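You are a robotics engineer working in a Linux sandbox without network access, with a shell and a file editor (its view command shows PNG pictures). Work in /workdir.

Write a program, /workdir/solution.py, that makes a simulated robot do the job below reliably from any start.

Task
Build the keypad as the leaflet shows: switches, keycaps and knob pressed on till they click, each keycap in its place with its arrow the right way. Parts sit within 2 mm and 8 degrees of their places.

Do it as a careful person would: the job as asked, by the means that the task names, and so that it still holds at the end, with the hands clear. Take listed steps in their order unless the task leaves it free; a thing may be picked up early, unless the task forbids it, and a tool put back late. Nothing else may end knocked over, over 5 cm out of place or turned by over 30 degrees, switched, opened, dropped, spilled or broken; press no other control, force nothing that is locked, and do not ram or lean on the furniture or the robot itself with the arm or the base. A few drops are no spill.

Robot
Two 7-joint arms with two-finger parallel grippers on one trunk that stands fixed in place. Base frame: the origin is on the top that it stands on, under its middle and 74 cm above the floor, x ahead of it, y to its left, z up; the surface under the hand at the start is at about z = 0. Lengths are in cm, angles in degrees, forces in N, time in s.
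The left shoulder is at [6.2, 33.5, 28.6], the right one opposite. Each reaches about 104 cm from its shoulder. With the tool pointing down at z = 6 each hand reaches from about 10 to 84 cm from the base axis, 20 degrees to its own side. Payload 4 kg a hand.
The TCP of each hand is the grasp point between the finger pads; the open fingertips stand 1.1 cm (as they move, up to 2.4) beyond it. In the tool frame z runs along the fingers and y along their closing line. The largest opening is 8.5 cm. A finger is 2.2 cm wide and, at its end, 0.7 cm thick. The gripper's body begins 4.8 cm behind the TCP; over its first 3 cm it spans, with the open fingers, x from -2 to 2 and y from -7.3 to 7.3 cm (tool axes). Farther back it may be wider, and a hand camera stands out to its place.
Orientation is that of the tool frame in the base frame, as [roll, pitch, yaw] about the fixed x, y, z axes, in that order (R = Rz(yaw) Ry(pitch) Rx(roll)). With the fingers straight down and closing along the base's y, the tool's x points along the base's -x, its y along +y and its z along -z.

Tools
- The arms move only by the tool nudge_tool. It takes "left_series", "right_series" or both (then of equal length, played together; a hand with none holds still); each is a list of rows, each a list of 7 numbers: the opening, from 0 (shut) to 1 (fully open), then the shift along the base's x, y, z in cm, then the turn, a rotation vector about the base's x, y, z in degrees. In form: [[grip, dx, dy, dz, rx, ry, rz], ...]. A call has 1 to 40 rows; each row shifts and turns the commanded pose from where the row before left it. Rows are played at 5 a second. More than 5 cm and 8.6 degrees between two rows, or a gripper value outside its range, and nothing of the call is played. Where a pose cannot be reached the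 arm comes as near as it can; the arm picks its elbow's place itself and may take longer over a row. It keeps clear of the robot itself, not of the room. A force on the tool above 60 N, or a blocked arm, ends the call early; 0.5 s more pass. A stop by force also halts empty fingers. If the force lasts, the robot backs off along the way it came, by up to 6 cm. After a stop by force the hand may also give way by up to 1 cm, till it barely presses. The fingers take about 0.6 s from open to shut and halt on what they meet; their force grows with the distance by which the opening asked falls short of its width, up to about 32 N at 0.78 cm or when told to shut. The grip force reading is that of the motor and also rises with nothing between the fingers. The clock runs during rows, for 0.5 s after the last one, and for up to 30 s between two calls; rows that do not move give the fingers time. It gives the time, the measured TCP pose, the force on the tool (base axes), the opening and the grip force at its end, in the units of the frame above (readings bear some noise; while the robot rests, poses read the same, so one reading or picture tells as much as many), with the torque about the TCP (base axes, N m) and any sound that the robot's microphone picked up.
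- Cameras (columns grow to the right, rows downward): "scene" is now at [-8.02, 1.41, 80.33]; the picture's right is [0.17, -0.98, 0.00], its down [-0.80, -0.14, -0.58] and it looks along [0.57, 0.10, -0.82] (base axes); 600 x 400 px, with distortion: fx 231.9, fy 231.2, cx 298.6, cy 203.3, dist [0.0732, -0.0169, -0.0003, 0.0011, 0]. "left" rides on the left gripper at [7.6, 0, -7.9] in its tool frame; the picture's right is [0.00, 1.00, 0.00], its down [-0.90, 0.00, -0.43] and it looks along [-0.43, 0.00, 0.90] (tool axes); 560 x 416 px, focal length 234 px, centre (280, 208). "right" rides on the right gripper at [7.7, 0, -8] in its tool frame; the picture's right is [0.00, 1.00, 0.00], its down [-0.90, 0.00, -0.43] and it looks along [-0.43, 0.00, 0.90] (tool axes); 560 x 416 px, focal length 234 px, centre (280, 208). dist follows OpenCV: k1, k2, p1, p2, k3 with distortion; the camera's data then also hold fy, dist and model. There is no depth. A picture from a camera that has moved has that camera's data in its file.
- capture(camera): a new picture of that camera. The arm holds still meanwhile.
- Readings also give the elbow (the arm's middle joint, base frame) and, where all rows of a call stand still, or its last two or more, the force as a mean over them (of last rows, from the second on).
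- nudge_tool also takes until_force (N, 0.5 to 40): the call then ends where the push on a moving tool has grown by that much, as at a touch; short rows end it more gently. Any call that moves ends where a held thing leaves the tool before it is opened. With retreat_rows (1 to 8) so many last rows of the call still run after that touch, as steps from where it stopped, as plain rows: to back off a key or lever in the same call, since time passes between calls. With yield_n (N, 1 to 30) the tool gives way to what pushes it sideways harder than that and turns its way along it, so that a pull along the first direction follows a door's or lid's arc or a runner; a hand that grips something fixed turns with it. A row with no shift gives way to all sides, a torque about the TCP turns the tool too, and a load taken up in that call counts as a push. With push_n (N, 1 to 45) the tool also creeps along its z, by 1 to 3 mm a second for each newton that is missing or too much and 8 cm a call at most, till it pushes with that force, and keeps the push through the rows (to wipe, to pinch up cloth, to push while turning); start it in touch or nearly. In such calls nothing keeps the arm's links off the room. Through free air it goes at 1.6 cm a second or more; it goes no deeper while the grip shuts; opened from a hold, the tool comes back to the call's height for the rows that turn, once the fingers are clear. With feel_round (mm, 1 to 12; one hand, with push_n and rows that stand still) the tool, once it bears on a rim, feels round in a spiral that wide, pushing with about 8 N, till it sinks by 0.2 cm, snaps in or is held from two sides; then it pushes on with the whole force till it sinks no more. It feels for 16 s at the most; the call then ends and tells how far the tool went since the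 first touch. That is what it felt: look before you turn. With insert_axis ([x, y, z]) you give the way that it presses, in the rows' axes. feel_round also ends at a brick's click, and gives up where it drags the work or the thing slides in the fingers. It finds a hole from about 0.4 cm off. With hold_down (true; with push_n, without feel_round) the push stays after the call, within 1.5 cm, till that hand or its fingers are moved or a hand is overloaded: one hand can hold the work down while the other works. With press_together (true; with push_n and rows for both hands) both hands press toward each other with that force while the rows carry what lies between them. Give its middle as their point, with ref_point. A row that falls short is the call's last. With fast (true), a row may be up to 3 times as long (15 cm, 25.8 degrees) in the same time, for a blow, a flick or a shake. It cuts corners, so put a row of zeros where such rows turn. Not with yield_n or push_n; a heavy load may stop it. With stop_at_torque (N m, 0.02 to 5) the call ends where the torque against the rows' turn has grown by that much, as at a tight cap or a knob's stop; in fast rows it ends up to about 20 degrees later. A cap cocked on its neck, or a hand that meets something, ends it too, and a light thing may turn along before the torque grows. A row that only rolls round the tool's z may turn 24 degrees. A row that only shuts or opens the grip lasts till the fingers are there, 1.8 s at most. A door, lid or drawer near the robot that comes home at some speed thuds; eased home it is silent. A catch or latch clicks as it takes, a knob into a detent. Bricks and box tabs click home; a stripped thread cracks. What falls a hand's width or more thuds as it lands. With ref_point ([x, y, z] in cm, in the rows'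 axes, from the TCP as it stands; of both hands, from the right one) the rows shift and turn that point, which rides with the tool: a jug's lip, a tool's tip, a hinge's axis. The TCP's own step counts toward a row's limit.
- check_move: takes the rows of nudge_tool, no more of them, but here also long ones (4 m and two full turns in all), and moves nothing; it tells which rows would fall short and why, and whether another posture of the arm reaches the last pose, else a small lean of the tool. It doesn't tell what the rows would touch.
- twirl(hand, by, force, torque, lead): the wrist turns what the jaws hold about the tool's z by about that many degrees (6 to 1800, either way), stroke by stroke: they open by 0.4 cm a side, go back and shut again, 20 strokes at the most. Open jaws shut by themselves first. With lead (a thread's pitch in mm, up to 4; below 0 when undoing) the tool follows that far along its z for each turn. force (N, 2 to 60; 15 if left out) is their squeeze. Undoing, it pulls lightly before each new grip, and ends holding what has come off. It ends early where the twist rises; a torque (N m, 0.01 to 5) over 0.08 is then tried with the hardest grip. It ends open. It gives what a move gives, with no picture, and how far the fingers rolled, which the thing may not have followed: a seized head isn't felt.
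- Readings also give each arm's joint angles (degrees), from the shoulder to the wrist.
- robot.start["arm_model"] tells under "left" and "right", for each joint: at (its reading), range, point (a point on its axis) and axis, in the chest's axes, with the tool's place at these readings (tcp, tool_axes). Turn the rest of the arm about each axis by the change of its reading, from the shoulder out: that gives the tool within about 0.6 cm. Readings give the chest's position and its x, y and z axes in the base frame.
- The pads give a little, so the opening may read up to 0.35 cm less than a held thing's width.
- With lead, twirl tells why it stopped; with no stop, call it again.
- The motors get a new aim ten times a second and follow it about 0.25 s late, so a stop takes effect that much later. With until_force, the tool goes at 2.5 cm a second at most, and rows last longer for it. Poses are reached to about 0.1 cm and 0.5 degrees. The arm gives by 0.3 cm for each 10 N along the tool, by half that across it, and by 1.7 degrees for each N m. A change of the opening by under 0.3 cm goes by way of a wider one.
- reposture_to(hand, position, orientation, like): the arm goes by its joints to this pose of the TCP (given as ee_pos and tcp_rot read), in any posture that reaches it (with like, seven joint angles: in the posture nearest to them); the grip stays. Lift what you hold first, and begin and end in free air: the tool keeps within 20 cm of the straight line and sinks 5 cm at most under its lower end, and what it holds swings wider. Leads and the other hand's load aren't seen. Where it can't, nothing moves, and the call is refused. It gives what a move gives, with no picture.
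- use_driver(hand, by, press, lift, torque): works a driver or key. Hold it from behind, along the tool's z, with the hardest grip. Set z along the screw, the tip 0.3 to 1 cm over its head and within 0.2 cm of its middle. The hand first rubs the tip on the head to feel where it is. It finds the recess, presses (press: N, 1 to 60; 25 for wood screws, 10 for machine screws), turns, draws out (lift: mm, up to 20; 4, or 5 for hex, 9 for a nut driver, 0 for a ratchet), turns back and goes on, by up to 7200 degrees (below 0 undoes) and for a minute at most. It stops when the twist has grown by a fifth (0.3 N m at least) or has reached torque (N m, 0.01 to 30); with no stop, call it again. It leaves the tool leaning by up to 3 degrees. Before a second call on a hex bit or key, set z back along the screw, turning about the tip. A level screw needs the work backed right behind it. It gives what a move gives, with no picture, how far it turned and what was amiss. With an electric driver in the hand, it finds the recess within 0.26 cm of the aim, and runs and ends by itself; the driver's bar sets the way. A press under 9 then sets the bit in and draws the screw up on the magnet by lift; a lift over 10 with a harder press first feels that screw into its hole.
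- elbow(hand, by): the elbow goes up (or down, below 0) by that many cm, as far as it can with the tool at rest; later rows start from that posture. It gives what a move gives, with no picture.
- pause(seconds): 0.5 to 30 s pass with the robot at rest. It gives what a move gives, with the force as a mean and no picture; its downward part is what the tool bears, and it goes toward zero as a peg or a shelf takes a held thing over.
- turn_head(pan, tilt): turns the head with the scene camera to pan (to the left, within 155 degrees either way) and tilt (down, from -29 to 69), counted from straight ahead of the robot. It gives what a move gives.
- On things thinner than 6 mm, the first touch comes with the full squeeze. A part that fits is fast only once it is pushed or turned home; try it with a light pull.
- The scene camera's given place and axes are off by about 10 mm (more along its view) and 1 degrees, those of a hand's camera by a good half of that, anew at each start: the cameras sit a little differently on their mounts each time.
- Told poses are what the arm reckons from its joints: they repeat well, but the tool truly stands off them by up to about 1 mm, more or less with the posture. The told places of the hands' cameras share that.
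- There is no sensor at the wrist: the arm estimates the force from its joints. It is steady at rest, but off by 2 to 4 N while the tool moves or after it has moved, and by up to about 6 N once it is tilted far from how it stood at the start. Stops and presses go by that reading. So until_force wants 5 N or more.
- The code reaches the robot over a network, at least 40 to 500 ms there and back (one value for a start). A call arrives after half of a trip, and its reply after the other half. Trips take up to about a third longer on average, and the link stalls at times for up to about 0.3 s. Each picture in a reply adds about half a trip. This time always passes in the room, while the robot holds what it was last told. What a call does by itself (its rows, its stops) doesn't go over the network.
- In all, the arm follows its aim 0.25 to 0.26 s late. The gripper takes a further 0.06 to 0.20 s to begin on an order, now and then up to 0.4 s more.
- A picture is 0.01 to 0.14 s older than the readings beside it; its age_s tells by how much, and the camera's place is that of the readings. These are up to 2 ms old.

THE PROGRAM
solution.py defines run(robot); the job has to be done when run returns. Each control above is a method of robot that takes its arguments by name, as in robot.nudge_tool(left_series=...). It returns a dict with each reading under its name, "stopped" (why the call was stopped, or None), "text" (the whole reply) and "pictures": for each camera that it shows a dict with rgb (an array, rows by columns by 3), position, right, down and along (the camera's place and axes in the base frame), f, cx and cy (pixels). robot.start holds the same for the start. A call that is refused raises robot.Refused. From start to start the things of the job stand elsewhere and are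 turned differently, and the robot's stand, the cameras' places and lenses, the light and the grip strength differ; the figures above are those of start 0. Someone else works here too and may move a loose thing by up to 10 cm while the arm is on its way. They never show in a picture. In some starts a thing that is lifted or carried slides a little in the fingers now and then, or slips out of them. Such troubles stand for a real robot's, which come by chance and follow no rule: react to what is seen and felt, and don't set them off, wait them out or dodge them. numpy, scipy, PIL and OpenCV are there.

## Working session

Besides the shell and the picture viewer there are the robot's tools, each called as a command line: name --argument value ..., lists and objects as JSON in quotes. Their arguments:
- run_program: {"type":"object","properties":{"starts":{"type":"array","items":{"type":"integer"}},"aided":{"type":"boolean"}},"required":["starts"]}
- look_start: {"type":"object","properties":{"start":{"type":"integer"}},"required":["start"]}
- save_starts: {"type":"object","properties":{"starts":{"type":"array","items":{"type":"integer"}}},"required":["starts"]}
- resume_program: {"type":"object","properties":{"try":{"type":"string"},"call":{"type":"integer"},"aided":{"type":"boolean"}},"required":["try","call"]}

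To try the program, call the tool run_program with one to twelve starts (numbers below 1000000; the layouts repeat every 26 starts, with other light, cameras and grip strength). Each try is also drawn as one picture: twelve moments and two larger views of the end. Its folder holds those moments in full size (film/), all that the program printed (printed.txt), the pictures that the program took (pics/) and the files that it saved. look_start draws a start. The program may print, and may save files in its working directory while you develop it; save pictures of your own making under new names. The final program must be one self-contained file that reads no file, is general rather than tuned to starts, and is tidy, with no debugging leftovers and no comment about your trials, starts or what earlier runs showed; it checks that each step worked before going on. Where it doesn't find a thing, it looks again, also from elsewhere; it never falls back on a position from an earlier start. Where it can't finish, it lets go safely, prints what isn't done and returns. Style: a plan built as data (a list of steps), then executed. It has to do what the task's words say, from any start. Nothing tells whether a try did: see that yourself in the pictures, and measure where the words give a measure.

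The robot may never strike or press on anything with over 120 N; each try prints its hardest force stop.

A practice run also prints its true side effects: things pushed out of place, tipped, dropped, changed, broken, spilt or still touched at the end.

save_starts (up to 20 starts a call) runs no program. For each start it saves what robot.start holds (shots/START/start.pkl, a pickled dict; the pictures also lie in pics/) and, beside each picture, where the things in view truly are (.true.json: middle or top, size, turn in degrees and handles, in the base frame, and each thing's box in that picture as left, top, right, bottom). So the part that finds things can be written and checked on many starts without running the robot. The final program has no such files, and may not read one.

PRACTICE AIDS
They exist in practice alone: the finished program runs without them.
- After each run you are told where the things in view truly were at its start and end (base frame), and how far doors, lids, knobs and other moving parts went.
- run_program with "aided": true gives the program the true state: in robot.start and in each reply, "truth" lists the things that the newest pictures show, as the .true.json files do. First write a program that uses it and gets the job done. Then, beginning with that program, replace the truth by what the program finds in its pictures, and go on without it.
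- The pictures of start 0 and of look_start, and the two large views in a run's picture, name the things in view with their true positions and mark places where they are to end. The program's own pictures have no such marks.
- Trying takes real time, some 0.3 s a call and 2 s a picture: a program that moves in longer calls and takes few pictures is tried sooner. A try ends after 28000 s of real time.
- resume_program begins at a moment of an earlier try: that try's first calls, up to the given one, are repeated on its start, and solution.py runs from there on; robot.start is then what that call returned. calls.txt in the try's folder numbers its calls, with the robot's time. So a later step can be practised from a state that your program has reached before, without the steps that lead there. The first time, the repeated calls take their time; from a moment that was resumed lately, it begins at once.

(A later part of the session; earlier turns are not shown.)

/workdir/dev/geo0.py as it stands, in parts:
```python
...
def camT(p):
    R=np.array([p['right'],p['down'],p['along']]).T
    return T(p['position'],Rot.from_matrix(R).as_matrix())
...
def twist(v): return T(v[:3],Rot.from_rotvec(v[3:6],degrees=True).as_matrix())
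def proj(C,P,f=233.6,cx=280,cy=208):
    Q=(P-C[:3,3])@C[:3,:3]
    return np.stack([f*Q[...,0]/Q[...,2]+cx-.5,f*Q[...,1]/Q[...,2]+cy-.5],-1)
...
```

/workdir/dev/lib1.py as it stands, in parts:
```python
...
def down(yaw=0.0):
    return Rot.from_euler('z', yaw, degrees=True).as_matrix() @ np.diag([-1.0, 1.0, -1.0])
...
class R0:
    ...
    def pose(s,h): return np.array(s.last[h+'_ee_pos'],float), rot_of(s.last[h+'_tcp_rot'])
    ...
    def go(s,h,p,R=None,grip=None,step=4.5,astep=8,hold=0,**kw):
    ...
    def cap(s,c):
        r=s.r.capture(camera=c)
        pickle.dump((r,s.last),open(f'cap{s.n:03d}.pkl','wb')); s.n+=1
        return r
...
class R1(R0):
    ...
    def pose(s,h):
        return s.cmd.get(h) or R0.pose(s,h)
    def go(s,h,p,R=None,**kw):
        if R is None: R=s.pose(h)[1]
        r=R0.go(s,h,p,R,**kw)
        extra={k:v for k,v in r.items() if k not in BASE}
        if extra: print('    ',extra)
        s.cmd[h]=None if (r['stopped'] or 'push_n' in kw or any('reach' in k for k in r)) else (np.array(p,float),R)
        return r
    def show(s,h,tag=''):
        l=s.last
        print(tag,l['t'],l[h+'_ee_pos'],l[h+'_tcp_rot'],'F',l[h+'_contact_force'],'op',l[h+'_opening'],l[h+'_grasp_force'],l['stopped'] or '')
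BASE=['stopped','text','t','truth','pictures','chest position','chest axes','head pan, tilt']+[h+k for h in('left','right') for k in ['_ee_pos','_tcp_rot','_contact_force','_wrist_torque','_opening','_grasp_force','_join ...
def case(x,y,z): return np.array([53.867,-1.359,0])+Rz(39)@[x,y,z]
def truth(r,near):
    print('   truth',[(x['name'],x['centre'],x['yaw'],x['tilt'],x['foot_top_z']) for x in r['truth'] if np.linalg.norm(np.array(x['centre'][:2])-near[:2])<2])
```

View /workdir/dev/g.png

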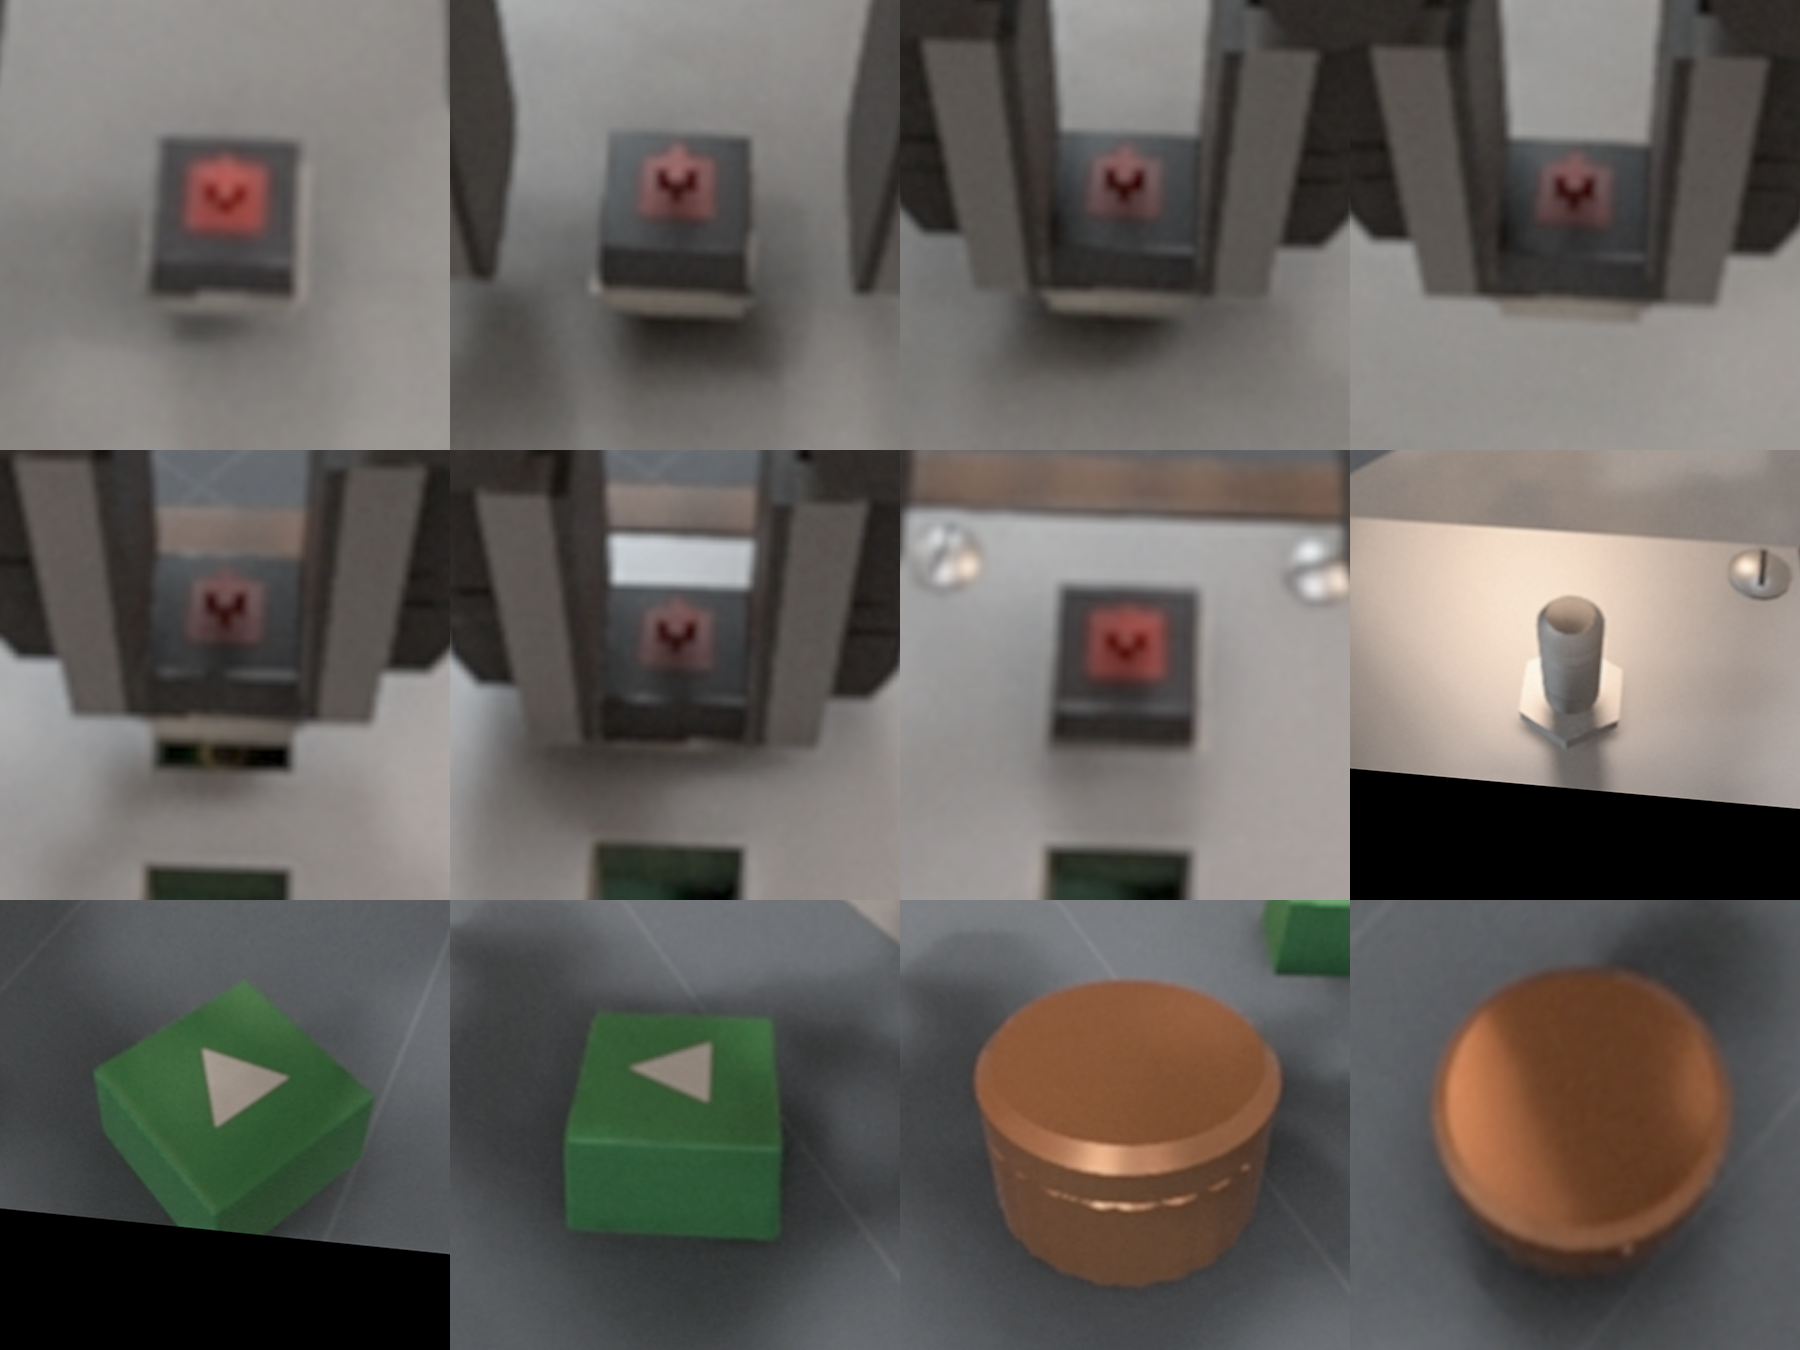

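```bash
cd /workdir
cat > dev/rect.py <<'E'
import sys; sys.path.insert(0,'dev')
from geo0 import *
x=np.load('dev/ba0.npy'); D=twist(x[6:])
def Rz(a): return Rot.from_euler('z',a,degrees=True).as_matrix()
def load(f):
    r,l=pickle.load(open(f,'rb')); p=r['pictures']['right']; return camT(p)@D,p['rgb']
def rect(C,rgb,o,yaw,z,hx,hy,s=75):
    X,Y=np.meshgrid(np.arange(-hx,hx,1/s),np.arange(hy,-hy,-1/s))
    P=np.stack([X,Y,X*0+z],-1)@Rz(yaw).T+[o[0],o[1],0]
    uv=proj(C,P).astype(np.float32); im=cv2.remap(rgb[:,:,::-1],uv[...,0],uv[...,1],cv2.INTER_CUBIC)
    for i in range(-int(hx),int(hx)+1):
        for j in range(-int(hy),int(hy)+1): cv2.circle(im,(int((i+hx)*s),int((hy-j)*s)),2 if i%5 or j%5 else 4,(0,255,255),-1)
    return im
if __name__=='__main__':
    a=[rect(*load(f'runs/005_start22/cap{i:03d}.pkl'),x[:2],x[2],2.2,12,3.2) for i in (5,13)]
    a.append(rect(*load('runs/006_start22/cap000.pkl'),[42.6,-25],90,1.6,12,5))
    cv2.imwrite('dev/g.png',np.vstack(a))
E
python3 dev/rect.py
```

```text
(no output)
```

View /workdir/dev/g.png

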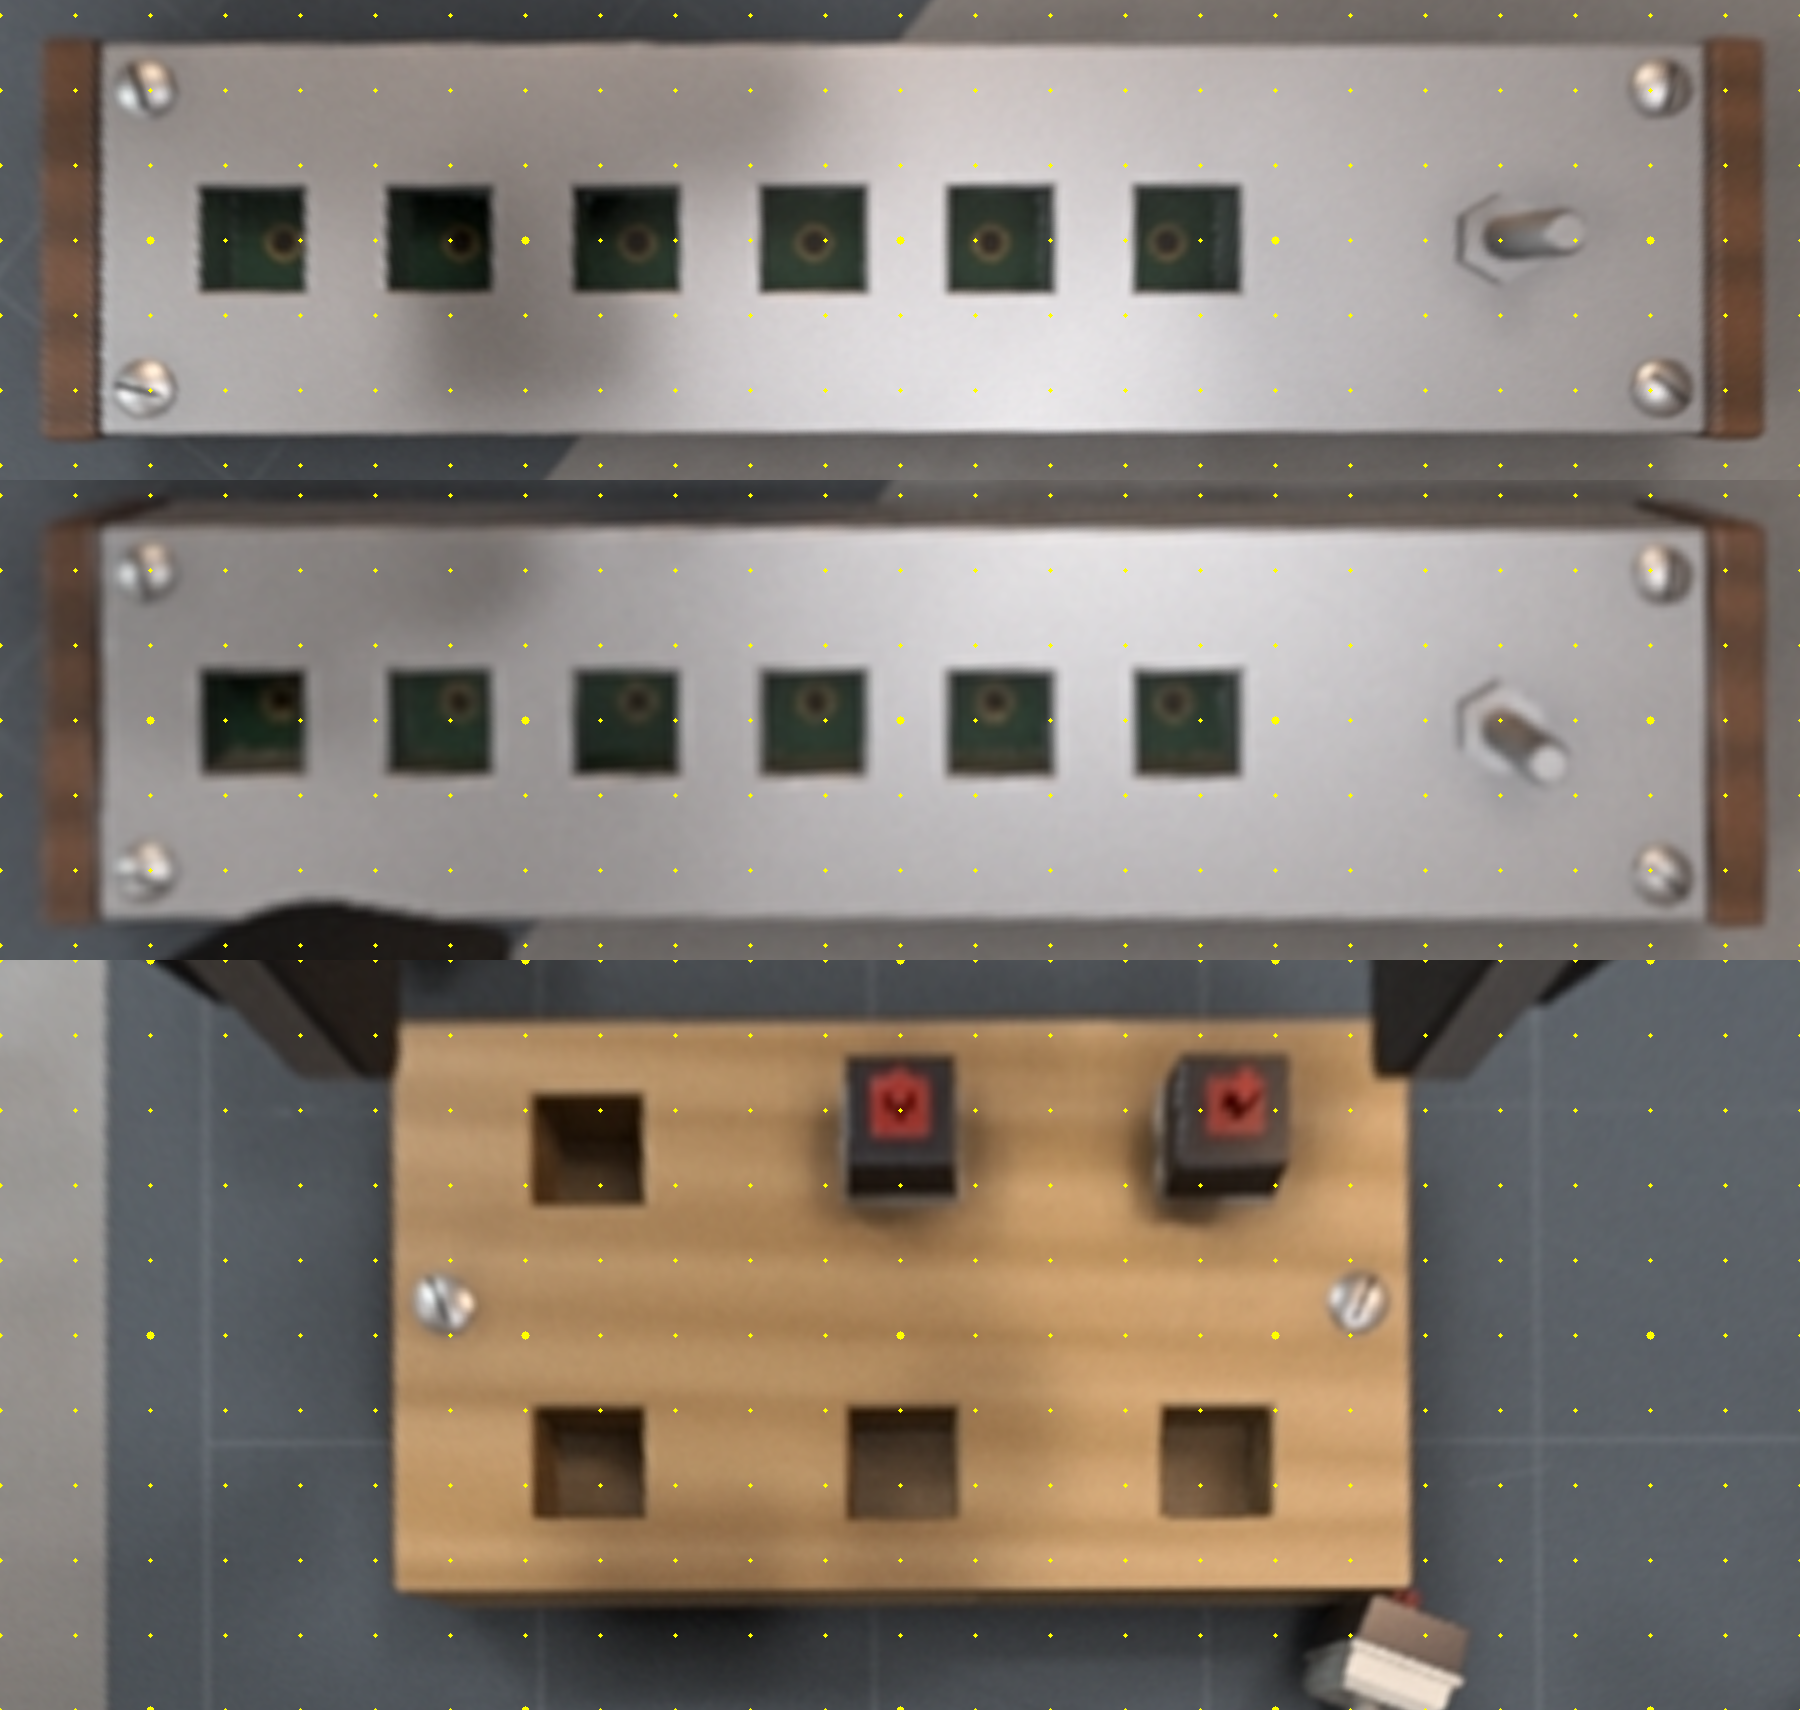

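```bash
cd /workdir
sed -i "s/'_elbow',/'_elbow','_mean force',/; s/if k not in BASE}/if k not in BASE and 'stopped' not in k}/; s/l\['stopped'\] or '')/(l['stopped'] or '')[:20])/" dev/lib1.py
cat >> dev/lib1.py <<'E'
def exact(b,h,p,R=None):
    sh=b.show; b.show=lambda *a:None
    b.go(h,p,R,hold=1); e=np.array(p)-b.last[h+'_ee_pos']; b.go(h,p+e,hold=1); b.show=sh
    return e
def trial(b,h,x0,dx,dy,z0,z1,yaw,F=10):
    e=exact(b,h,case(x0+dx,dy,z0),down(yaw))
    sh=b.show; b.show=lambda *a:None
    r=b.go(h,case(x0+dx,dy,z1)+e,step=0.1,until_force=F)
    b.show=sh
    p=Rz(-39)@(np.array(r[h+'_ee_pos'])-case(x0,0,0))
    print('trial',dx,dy,yaw,'->',p.round(2),r[h+'_contact_force'],r.get('heard'),(r['stopped'] or '')[:18],r[h+'_opening'])
    return r.get('heard')
def pick(b,h,p,yaw,g):
    b.go(h,[p[0],p[1],9],down(yaw),grip=g); exact(b,h,np.array(p)); b.go(h,b.pose(h)[0],grip=0,hold=3); b.cap(h); b.go(h,[p[0],p[1],9]); truth(b.cap(h),np.array(p))
def leave(b,h,g):
    p=np.array(b.last[h+'_ee_pos']); b.go(h,p,hold=1); b.go(h,p,grip=g,hold=2); b.go(h,[p[0],p[1],9]); truth(b.cap(h),p)
E
cp dev/lib1.py solution.py; cat >> solution.py <<'E'
def run(robot):
    b=R1(robot); h='right'
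    b.last=robot.pause(seconds=0.5)
    b.go(h,[44,20,10])
    pick(b,h,[47.2,19.7,2.63],155,0.4)
    b.go(h,case(-8.65,0,9),down(219))
    for dx,dy in [(.5,0),(.35,0),(0,.3),(.25,0),(0,.2),(.2,0),(.15,0),(.1,0),(0,0)]:
        if trial(b,h,-8.65,dx,dy,6.5,4.0,219): break
    leave(b,h,.4)
    pick(b,h,[42.1,16.1,2.9],129,0.5)
    b.go(h,case(8.05,0,9),down(219))
    for dx,dy in [(.6,0),(.35,0),(0,.3),(.25,0),(0,.2),(.2,0),(.15,0),(.1,0),(0,0)]:
        if trial(b,h,8.05,dx,dy,7.0,4.0,219,F=14): break
    leave(b,h,.5)
    pick(b,h,[40.1,-20.8,4.2],180,0.35)
    b.go(h,case(-3.65,0,9),down(219))
    for dx,dy in [(.7,0),(.35,0),(0,.3),(.25,0),(0,.2),(.2,0),(.15,0),(.1,0),(0,0)]:
        if trial(b,h,-3.65,dx,dy,6.0,3.8,219): break
    leave(b,h,.35)
E
```

```text
(no output)
```

resume_program --try "runs/007_start22" --call 107 --aided true

```text
start 22: the program ran to its end; ended at 340 s after 107 calls; force stops 0; side effects: none; picture: runs/008_start22/film.png
truly, at the start (base frame, cm): keypad case middle [49.0, 2.2, 1.9], turned 40.0 degrees; key switch middle [35.5, -31.9, 1.0], turned 166.0 degrees; blue keycap middle [32.2, 40.4, 0.6], turned 92.0 degrees; key switch middle [30.8, -32.0, 1.0], turned 98.0 degrees; green keycap middle [47.2, 19.7, 0.6], turned 155.0 degrees; key switch middle [46.9, -18.2, 0.8], turned -111.0 degrees; orange keycap middle [41.4, 48.5, 0.6], turned 175.0 degrees; key switch middle [44.5, -43.2, 1.0], turned 117.0 degrees; purple keycap middle [60.7, 32.7, 0.6], turned 96.0 degrees; key switch middle [40.1, -25.0, 1.8], turned 90.0 degrees; teal keycap middle [29.5, 31.9, 0.6], turned -46.0 degrees; key switch middle [40.1, -20.8, 1.8], turned 90.0 degrees; red keycap middle [35.4, 19.0, 0.6],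 turned -159.0 degrees; copper knob middle [42.1, 16.1, 0.9], turned 3.0 degrees; leaflet middle [16.8, -1.0, 13.3], turned 91.0 degrees
truly, at the end (base frame, cm): keypad case middle [52.8, -2.0, 1.9], turned 39.0 degrees; key switch middle [35.5, -31.9, 1.0], turned 166.0 degrees; blue keycap middle [32.2, 40.4, 0.6], turned 92.0 degrees; key switch middle [30.8, -32.0, 1.0], turned 98.0 degrees; green keycap middle [46.1, -7.5, 3.2], turned -141.0 degrees; orange keycap middle [41.4, 48.5, 0.6], turned 175.0 degrees; purple keycap middle [60.7, 32.7, 0.6], turned 96.0 degrees; key switch middle [40.1, -25.0, 1.8], turned 90.0 degrees; teal keycap middle [29.5, 31.9, 0.6], turned -46.0 degrees; key switch middle [51.0, -3.6, 3.2], turned 129.0 degrees; red keycap middle [35.4, 19.0, 0.6], turned -159.0 degrees; copper knob middle [60.7, 2.6, 3.6], turned 129.0 degrees; leaflet middle [16.8, -1.0, 13.3], turned 91.0 degrees
.03 0.02 5.67] [1.6, -1.2, 0.5] None stopped in row 27  2.81
trial 0.35 0 219 -> [ 0.46 -0.05  5.83] [2.7, 0.2, 1.3] None stopped in row 22  2.81
trial 0 0.3 219 -> [0.31 0.01 5.61] [2.3, -1.0, 1.0] None stopped in row 26  2.81
trial 0.25 0 219 -> [0.33 0.03 5.6 ] [0.9, -2.5, 1.7] None stopped in row 26  2.77
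trial 0 0.2 219 -> [0.12 0.06 5.61] [4.1, 1.0, 0.9] None stopped in row 26  2.77
trial 0.2 0 219 -> [ 0.33 -0.05  5.57] [3.0, -2.2, -1.0] None stopped in row 27  2.77
trial 0.15 0 219 -> [ 0.6  -0.08  4.98] [1.8, -1.4, 0.5] None stopped in row 30  2.77
trial 0.1 0 219 -> [ 0.44 -0.01  4.94] [1.8, -0.2, 11.6] None  2.77
trial 0 0 219 -> [ 0.07 -0.02  4.95] [0.8, -2.0, 2.2] None stopped in row 30  2.77
go 280.2 [60.08, 3.72, 4.94] [179.8, 0.2, 39.2] F [0.4, -2.1, 1.7] op 2.77 31.3 
go 281.8 [60.09, 3.72, 4.94] [179.8, 0.2, 39.2] F [0.8, -1.8, 0.8] op 4.25 0.1 
go 282.7 [60.05, 3.69, 8.88] [179.8, 0.2, 39.2] F [1.8, -1.5, 0.1] op 4.25 0.1 
   truth [('copper knob', [60.8, 2.6, 3.6], 129.0, 89, [1.6, 5.5])]
go 285.3 [39.99, -20.9, 8.97] [-179.6, 0.1, -0.3] F [1.9, -1.7, -0.7] op 3.02 0.1 
go 289.4 [40.1, -20.77, 4.27] [-179.8, -0.2, -0.1] F [0.8, -1.3, 1.1] op 1.55 32.5 
go 290.6 [40.04, -20.87, 8.98] [-179.8, -0.2, -0.1] F [1.1, -2.0, 0.6] op 1.55 31.6 
   truth [('key switch', [40.0, -20.9, 6.5], 89.0, 1, [5.5, 7.5])]
go 292.7 [50.96, -3.69, 8.93] [-179.7, -0.1, 38.9] F [1.5, -1.3, -0.1] op 1.55 31.5 
trial 0.7 0 219 -> [ 0.8  -0.04  5.33] [1.6, -3.3, 1.2] None stopped in row 15  1.51
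trial 0.35 0 219 -> [ 0.41 -0.    5.63] [1.5, -0.9, 1.9] None stopped in row 10  1.51
trial 0 0.3 219 -> [0.08 0.25 5.66] [-0.4, -1.2, 3.3] None stopped in row 11  1.51
trial 0.25 0 219 -> [0.38 0.01 5.65] [1.7, -0.4, 1.1] None stopped in row 11  1.51
trial 0 0.2 219 -> [0.09 0.19 5.65] [1.6, -0.7, 2.4] None stopped in row 11  1.51
trial 0.2 0 219 -> [ 0.25 -0.06  5.65] [2.1, -1.2, 3.0] None stopped in row 10  1.51
trial 0.15 0 219 -> [ 0.21 -0.01  5.66] [0.9, -1.1, 2.2] None stopped in row 11  1.51
trial 0.1 0 219 -> [0.21 0.05 5.65] [-0.2, -0.6, 1.2] None stopped in row 10  1.51
trial 0 0 219 -> [0.06 0.02 5.64] [-0.5, -0.5, 1.5] None stopped in row 10  1.51
go 337.7 [50.96, -3.57, 5.66] [-179.7, -0.2, 38.8] F [-1.0, -0.3, 0.5] op 1.51 32.1 
go 339.2 [50.95, -3.57, 5.55] [-179.7, -0.2, 38.8] F [-0.4, -0.3, 0.5] op 3.02 0.0 
go 340.0 [50.98, -3.6, 9.02] [-179.7, -0.3, 38.8] F [1.3, -0.9, 0.6] op 3.02 0.2 
   truth [('key switch', [51.0, -3.6, 3.2], 129.0, 0, [2.2, 4.2])]
```

```bash
cd /workdir; head -40 $(ls -d runs/* | tail -1)/printed.txt | cut -c1-220; tail -2 runs/007_start22/calls.txt
```

```text
go 149.2 [43.98, 19.99, 10.0] [-179.7, 0.1, -89.8] F [0.9, -0.9, 0.6] op 8.53 0.0 
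go 151.6 [47.17, 19.78, 9.01] [179.8, -0.2, -25.1] F [1.6, -0.5, 0.9] op 3.35 0.1 
go 155.7 [47.18, 19.67, 2.68] [179.9, -0.2, -25.0] F [1.5, -0.8, 0.7] op 1.94 31.5 
go 157.0 [47.16, 19.69, 8.99] [179.8, -0.3, -25.0] F [1.1, -0.3, -1.2] op 1.94 31.6 
   truth [('green keycap', [47.2, 19.7, 6.9], 155.0, 1, [6.3, 7.5])]
go 159.6 [47.09, -6.69, 9.06] [180.0, -0.4, 38.9] F [0.2, -0.7, 1.4] op 1.94 31.3 
trial 0.5 0 219 -> [0.54 0.   5.64] [-0.1, -0.6, 0.8] None stopped in row 16  1.94
trial 0.35 0 219 -> [0.4  0.03 5.64] [1.5, -1.4, 2.0] None stopped in row 16  1.94
trial 0 0.3 219 -> [0.12 0.24 5.65] [0.5, -1.9, 2.3] None stopped in row 16  1.94
trial 0.25 0 219 -> [ 0.37 -0.06  5.65] [0.3, -1.2, 0.7] None stopped in row 16  1.94
     {'heard': 'snap'}
trial 0 0.2 219 -> [-0.03  0.07  5.24] [2.4, -3.0, -0.1] snap stopped in row 19  1.94
go 190.7 [47.01, -6.65, 5.27] [179.7, -0.2, 39.3] F [3.2, -1.6, -0.8] op 1.94 31.6 
     {'heard': 'pop'}
go 192.2 [47.02, -6.65, 5.26] [179.7, -0.1, 39.3] F [2.9, -1.0, -0.6] op 3.35 0.1 
go 193.0 [47.0, -6.66, 9.05] [179.9, -0.3, 39.3] F [1.5, -0.8, -0.3] op 3.35 0.0 
   truth [('green keycap', [47.0, -6.7, 3.2], -141.0, 0, [2.6, 3.8]), ('key switch', [47.0, -6.7, 2.4], 129.0, 0, [1.4, 3.4])]
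go 196.3 [42.07, 16.3, 9.02] [-179.7, 0.0, -51.1] F [0.3, -2.4, 0.0] op 4.28 0.1 
go 200.5 [42.09, 16.16, 2.91] [-179.7, 0.0, -51.0] F [1.3, -1.0, -0.8] op 2.81 31.8 
go 201.7 [42.1, 16.2, 9.02] [-179.7, 0.0, -51.0] F [2.2, -0.7, -2.2] op 2.81 31.4 
   truth [('copper knob', [42.1, 16.2, 7.0], 4.0, 0, [6.1, 7.9])]
go 205.1 [60.12, 3.84, 8.99] [-179.5, 0.2, 38.7] F [2.3, -1.3, 0.2] op 2.81 31.6 
trial 0.6 0 219 -> [1.03 0.02 5.67] [1.6, -1.2, 0.5] None stopped in row 27  2.81
trial 0.35 0 219 -> [ 0.46 -0.05  5.83] [2.7, 0.2, 1.3] None stopped in row 22  2.81
trial 0 0.3 219 -> [0.31 0.01 5.61] [2.3, -1.0, 1.0] None stopped in row 26  2.81
trial 0.25 0 219 -> [0.33 0.03 5.6 ] [0.9, -2.5, 1.7] None stopped in row 26  2.77
trial 0 0.2 219 -> [0.12 0.06 5.61] [4.1, 1.0, 0.9] None stopped in row 26  2.77
trial 0.2 0 219 -> [ 0.33 -0.05  5.57] [3.0, -2.2, -1.0] None stopped in row 27  2.77
trial 0.15 0 219 -> [ 0.6  -0.08  4.98] [1.8, -1.4, 0.5] None stopped in row 30  2.77
trial 0.1 0 219 -> [ 0.44 -0.01  4.94] [1.8, -0.2, 11.6] None  2.77
trial 0 0 219 -> [ 0.07 -0.02  4.95] [0.8, -2.0, 2.2] None stopped in row 30  2.77
go 280.2 [60.08, 3.72, 4.94] [179.8, 0.2, 39.2] F [0.4, -2.1, 1.7] op 2.77 31.3 
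go 281.8 [60.09, 3.72, 4.94] [179.8, 0.2, 39.2] F [0.8, -1.8, 0.8] op 4.25 0.1 
go 282.7 [60.05, 3.69, 8.88] [179.8, 0.2, 39.2] F [1.8, -1.5, 0.1] op 4.25 0.1 
   truth [('copper knob', [60.8, 2.6, 3.6], 129.0, 89, [1.6, 5.5])]
go 285.3 [39.99, -20.9, 8.97] [-179.6, 0.1, -0.3] F [1.9, -1.7, -0.7] op 3.02 0.1 
go 289.4 [40.1, -20.77, 4.27] [-179.8, -0.2, -0.1] F [0.8, -1.3, 1.1] op 1.55 32.5 
go 290.6 [40.04, -20.87, 8.98] [-179.8, -0.2, -0.1] F [1.1, -2.0, 0.6] op 1.55 31.6 
   truth [('key switch', [40.0, -20.9, 6.5], 89.0, 1, [5.5, 7.5])]
go 292.7 [50.96, -3.69, 8.93] [-179.7, -0.1, 38.9] F [1.5, -1.3, -0.1] op 1.55 31.5 
106 146.7 s nudge_tool
107 146.8 s capture
```

```bash
cd /workdir
cp dev/lib1.py solution.py; cat >> solution.py <<'E'
def trial2(b,h,x0,dx,dy,z0,z1,yaw,g):
    e=exact(b,h,case(x0+dx,dy,z0),down(yaw))
    sh=b.show; b.show=lambda *a:None
    heard=None
    for z in np.arange(z0-.2,z1,-.15):
        r=b.go(h,case(x0+dx,dy,z)+e,step=0.1,hold=1)
        p=Rz(-39)@(np.array(r[h+'_ee_pos'])-case(x0,0,0))
        print('trial',dx,dy,round(z,2),'->',p.round(2),r[h+'_contact_force'],r.get('heard'),(r['stopped'] or '')[:18],r[h+'_opening'])
        heard=heard or r.get('heard')
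        if p[2]-z>0.45: break
    b.show=sh
    if heard:
        p=b.pose(h)[0]; b.go(h,p,grip=g,hold=2); b.go(h,[p[0],p[1],9]); truth(b.cap(h),p)
    return heard
def run(robot):
    b=R1(robot); h='right'
    b.last=robot.pause(seconds=0.5)
    b.go(h,[44,20,10])
    b.go(h,[44,-20,10],down(180))
    pick(b,h,[40.1,-20.8,4.2],180,0.35)
    b.go(h,case(-3.65,0,9),down(219))
    for dx,dy in [(0,.25),(0,.18),(0,.12),(0,0)]:
        if trial2(b,h,-3.65,dx,dy,5.6,3.8,219,.35): break
    b.go(h,[44,20,10])
    pick(b,h,[42.1,16.1,2.9],129,0.5)
    b.go(h,case(8.05,0,9),down(219))
    for dx,dy in [(0,.25),(0,.18),(0,.12),(0,0)]:
        if trial2(b,h,8.05,dx,dy,6.9,4.0,219,.5): break
    print([x for x in b.cap(h)['truth'] if 'case' in x['name']])
    b.go(h,case(8.05,0,9),grip=0,hold=3)
    b.go(h,case(8.05,0,7.2))
    b.go(h,case(8.05,0,6.2),step=.1,hold=2)
    b.go(h,case(8.05,0,9),grip=0)
    b.go(h,case(8.05,0,9),grip=1,hold=3); b.cap(h)
E
```

```text
(no output)
```

resume_program --try "runs/007_start22" --call 107 --aided true

```text
start 22: the program ran to its end; ended at 255 s after 83 calls; force stops 0; side effects: none; picture: runs/009_start22/film.png
truly, at the start (base frame, cm): keypad case middle [49.0, 2.2, 1.9], turned 40.0 degrees; key switch middle [35.5, -31.9, 1.0], turned 166.0 degrees; blue keycap middle [32.2, 40.4, 0.6], turned 92.0 degrees; key switch middle [30.8, -32.0, 1.0], turned 98.0 degrees; green keycap middle [47.2, 19.7, 0.6], turned 155.0 degrees; key switch middle [46.9, -18.2, 0.8], turned -111.0 degrees; orange keycap middle [41.4, 48.5, 0.6], turned 175.0 degrees; key switch middle [44.5, -43.2, 1.0], turned 117.0 degrees; purple keycap middle [60.7, 32.7, 0.6], turned 96.0 degrees; key switch middle [40.1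, -25.0, 1.8], turned 90.0 degrees; teal keycap middle [29.5, 31.9, 0.6], turned -46.0 degrees; key switch middle [40.1, -20.8, 1.8], turned 90.0 degrees; red keycap middle [35.4, 19.0, 0.6], turned -159.0 degrees; copper knob middle [42.1, 16.1, 0.9], turned 3.0 degrees; leaflet middle [16.8, -1.0, 13.3], turned 91.0 degrees
truly, at the end (base frame, cm): keypad case middle [53.9, -1.3, 1.9], turned 39.0 degrees; key switch middle [35.5, -31.9, 1.0], turned 166.0 degrees; blue keycap middle [32.2, 40.4, 0.6], turned 92.0 degrees; key switch middle [30.8, -32.0, 1.0], turned 98.0 degrees; green keycap middle [47.2, 19.7, 0.6], turned 155.0 degrees; key switch middle [46.9, -18.2, 0.8], turned -111.0 degrees; orange keycap middle [41.4, 48.5, 0.6], turned 175.0 degrees; key switch middle [47.1, -6.8, 2.4], turned 129.0 degrees; purple keycap middle [60.7, 32.7, 0.6], turned 96.0 degrees; key switch middle [40.1, -25.0, 1.8], turned 90.0 degrees; teal keycap middle [29.5, 31.9, 0.6], turned -46.0 degrees; key switch middle [51.0, -3.6, 2.4], turned 129.0 degrees; red keycap middle [35.4, 19.0, 0.6], turned -159.0 degrees; copper knob middle [60.0, 3.7, 3.4], turned 94.0 degrees; leaflet middle [16.8, -1.0, 13.3], turned 91.0 degrees
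0.8, -1.4, -0.6] op 2.81 32.2 
trial 0 0.25 6.7 -> [0.06 0.21 6.74] [1.5, -1.4, 0.1] None  2.81
trial 0 0.25 6.55 -> [0.09 0.25 6.57] [1.0, -1.0, -0.1] None  2.81
trial 0 0.25 6.4 -> [0.09 0.25 6.57] [0.6, -0.9, 2.6] None  2.81
trial 0 0.25 6.25 -> [0.11 0.25 6.56] [-0.1, -1.8, 5.6] None  2.81
trial 0 0.25 6.1 -> [0.13 0.25 6.56] [-1.3, -2.6, 8.1] None  2.81
trial 0 0.18 6.7 -> [0.03 0.14 6.65] [2.3, 0.2, -0.5] None  2.81
trial 0 0.18 6.55 -> [0.03 0.15 6.55] [2.5, -0.5, 0.2] None  2.81
trial 0 0.18 6.4 -> [0.04 0.15 6.55] [1.2, -1.4, 3.4] None  2.81
trial 0 0.18 6.25 -> [0.04 0.15 6.55] [0.7, -1.7, 5.0] None  2.81
trial 0 0.18 6.1 -> [0.08 0.15 6.54] [-0.5, -2.4, 7.8] None  2.81
trial 0 0.18 5.95 -> [0.15 0.15 6.55] [0.4, -1.8, 8.5] None  2.81
trial 0 0.12 6.7 -> [-0.05  0.13  6.71] [2.6, -1.2, 0.3] None  2.81
trial 0 0.12 6.55 -> [-0.01  0.12  6.61] [2.7, -1.0, 0.1] None  2.81
trial 0 0.12 6.4 -> [0.02 0.11 6.48] [2.9, -1.9, 1.4] None  2.81
trial 0 0.12 6.25 -> [0.02 0.08 6.46] [2.4, -2.8, 3.6] None  2.81
trial 0 0.12 6.1 -> [-0.02 -0.01  6.35] [2.1, -5.1, 4.5] None  2.81
trial 0 0.12 5.95 -> [-0.06  0.07  5.83] [1.5, -4.3, -1.0] None  2.81
trial 0 0.12 5.8 -> [-0.06  0.07  5.83] [1.3, -4.6, 0.7] None  2.81
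trial 0 0.12 5.65 -> [-0.04  0.05  5.74] [0.9, -4.5, 1.1] None  2.81
trial 0 0.12 5.5 -> [-0.06  0.05  5.5 ] [0.6, -4.7, 1.4] None  2.81
trial 0 0.12 5.35 -> [-0.06  0.05  5.47] [-0.4, -5.5, 3.5] None  2.81
     {'heard': 'snap'}
trial 0 0.12 5.2 -> [-0.06  0.08  5.34] [0.1, -4.8, 3.3] snap  2.81
trial 0 0.12 5.05 -> [-0.06  0.08  5.34] [-0.7, -5.8, 5.0] None  2.81
trial 0 0.12 4.9 -> [-0.06  0.08  5.34] [-1.7, -6.4, 7.6] None  2.81
trial 0 0.12 4.75 -> [-0.06  0.08  5.34] [-3.1, -7.0, 11.1] None  2.81
go 244.8 [60.02, 3.71, 5.33] [179.8, 0.0, 39.1] F [1.3, -0.3, 0.5] op 4.32 0.1 
go 245.6 [60.01, 3.78, 8.57] [179.8, 0.0, 39.1] F [0.6, -0.5, 0.1] op 4.32 0.0 
   truth [('copper knob', [60.0, 3.7, 3.4], 94.0, 0, [2.5, 4.3])]
[{'name': 'keypad case', 'centre': [53.9, -1.3, 1.9], 'size': [23.0, 5.4, 3.7], 'yaw': 39.0, 'tilt': 0, 'foot_top_z': [0.0, 3.7]}]
go 247.8 [60.06, 3.81, 8.61] [179.8, 0.0, 39.1] F [1.9, -0.6, 0.6] op 0.0 24.6 
go 248.8 [60.16, 3.88, 6.87] [179.8, -0.1, 39.1] F [0.5, -1.2, -0.8] op 0.0 24.4 
go 251.8 [60.14, 3.85, 6.63] [179.7, -0.1, 39.1] F [-1.3, -4.3, 10.7] op 0.0 21.8 
go 252.8 [60.1, 3.85, 8.63] [179.8, -0.1, 39.1] F [1.9, -2.2, 1.4] op 0.0 24.5 
go 254.9 [60.11, 3.85, 8.66] [179.8, -0.1, 39.1] F [1.8, -2.2, 1.2] op 8.53 0.1
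```

```bash
cd /workdir; head -38 $(ls -d runs/* | tail -1)/printed.txt | cut -c1-220
```

```text
go 149.2 [44.01, 20.01, 10.0] [-179.7, 0.1, -89.8] F [0.9, -0.9, 0.6] op 8.53 0.0 
go 152.2 [43.86, -19.99, 9.95] [-179.8, -0.4, 0.0] F [1.4, -2.1, 1.2] op 8.53 0.1 
go 153.5 [40.06, -20.72, 8.98] [-179.9, -0.2, 0.0] F [1.3, -1.3, 1.0] op 2.95 0.1 
go 157.6 [40.14, -20.75, 4.19] [-179.9, -0.2, 0.0] F [0.6, -1.9, 0.4] op 1.55 32.1 
go 159.2 [40.07, -20.74, 9.01] [-179.9, -0.2, -0.1] F [2.0, -1.3, 0.2] op 1.55 31.9 
   truth [('key switch', [40.0, -20.7, 6.6], 89.0, 0, [5.6, 7.6])]
go 162.0 [50.96, -3.64, 8.94] [179.7, -0.2, 38.9] F [0.0, -2.6, 0.3] op 1.55 31.9 
trial 0 0.25 5.4 -> [-0.03  0.26  5.42] [-0.2, 0.0, -0.2] None  1.55
trial 0 0.25 5.25 -> [-0.01  0.27  5.24] [1.2, -0.8, 1.5] None  1.55
trial 0 0.25 5.1 -> [0.   0.28 5.22] [0.6, -1.4, 4.0] None  1.55
trial 0 0.25 4.95 -> [0.07 0.29 5.23] [1.2, -1.4, 5.9] None  1.55
trial 0 0.25 4.8 -> [0.09 0.29 5.22] [1.4, -1.5, 8.9] None  1.55
trial 0 0.25 4.65 -> [0.12 0.28 5.21] [0.2, -2.0, 12.4] None  1.55
trial 0 0.18 5.4 -> [-0.04  0.11  5.37] [1.6, -1.3, -0.1] None  1.55
trial 0 0.18 5.25 -> [-0.03  0.12  5.26] [1.1, -1.7, 0.4] None  1.51
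trial 0 0.18 5.1 -> [-0.    0.06  5.1 ] [2.5, -3.3, 0.0] None  1.51
trial 0 0.18 4.95 -> [-0.02  0.09  5.03] [2.8, -4.2, -0.4] None  1.51
trial 0 0.18 4.8 -> [-0.01  0.05  4.9 ] [3.6, -3.8, 0.8] None  1.51
     {'heard': 'snap'}
trial 0 0.18 4.65 -> [0.   0.03 4.78] [3.1, -4.8, 2.2] snap  1.51
trial 0 0.18 4.5 -> [0.   0.03 4.78] [1.9, -5.0, 5.1] None  1.51
trial 0 0.18 4.35 -> [0.   0.03 4.77] [0.8, -5.6, 8.3] None  1.51
trial 0 0.18 4.2 -> [-0.01  0.04  4.77] [0.2, -6.2, 10.7] None  1.55
go 187.6 [50.99, -3.63, 4.76] [179.4, -0.5, 38.8] F [1.3, -1.0, -1.3] op 3.02 0.0 
go 189.4 [50.89, -3.44, 8.74] [179.7, -0.1, 38.9] F [1.0, -0.9, 1.3] op 3.02 0.0 
   truth [('key switch', [51.0, -3.7, 2.4], 128.0, 0, [1.4, 3.4])]
go 192.2 [44.07, 20.0, 9.91] [179.9, -0.2, 38.9] F [2.5, -1.7, 0.4] op 3.02 0.1 
go 196.0 [42.04, 16.2, 8.83] [-179.9, -0.1, -51.2] F [1.8, -2.7, 0.4] op 4.25 0.1 
go 200.1 [42.13, 16.17, 2.86] [-179.9, -0.1, -51.2] F [1.3, -1.7, 0.3] op 2.81 32.1 
go 201.3 [41.97, 16.18, 8.85] [180.0, -0.2, -51.1] F [1.6, -0.8, 0.8] op 2.81 31.7 
   truth [('copper knob', [42.0, 16.2, 6.9], 4.0, 0, [6.0, 7.8])]
go 204.5 [60.06, 3.85, 8.83] [179.9, 0.1, 38.6] F [0.8, -1.4, -0.6] op 2.81 32.2 
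trial 0 0.25 6.7 -> [0.06 0.21 6.74] [1.5, -1.4, 0.1] None  2.81
trial 0 0.25 6.55 -> [0.09 0.25 6.57] [1.0, -1.0, -0.1] None  2.81
trial 0 0.25 6.4 -> [0.09 0.25 6.57] [0.6, -0.9, 2.6] None  2.81
trial 0 0.25 6.25 -> [0.11 0.25 6.56] [-0.1, -1.8, 5.6] None  2.81
trial 0 0.25 6.1 -> [0.13 0.25 6.56] [-1.3, -2.6, 8.1] None  2.81
trial 0 0.18 6.7 -> [0.03 0.14 6.65] [2.3, 0.2, -0.5] None  2.81
```

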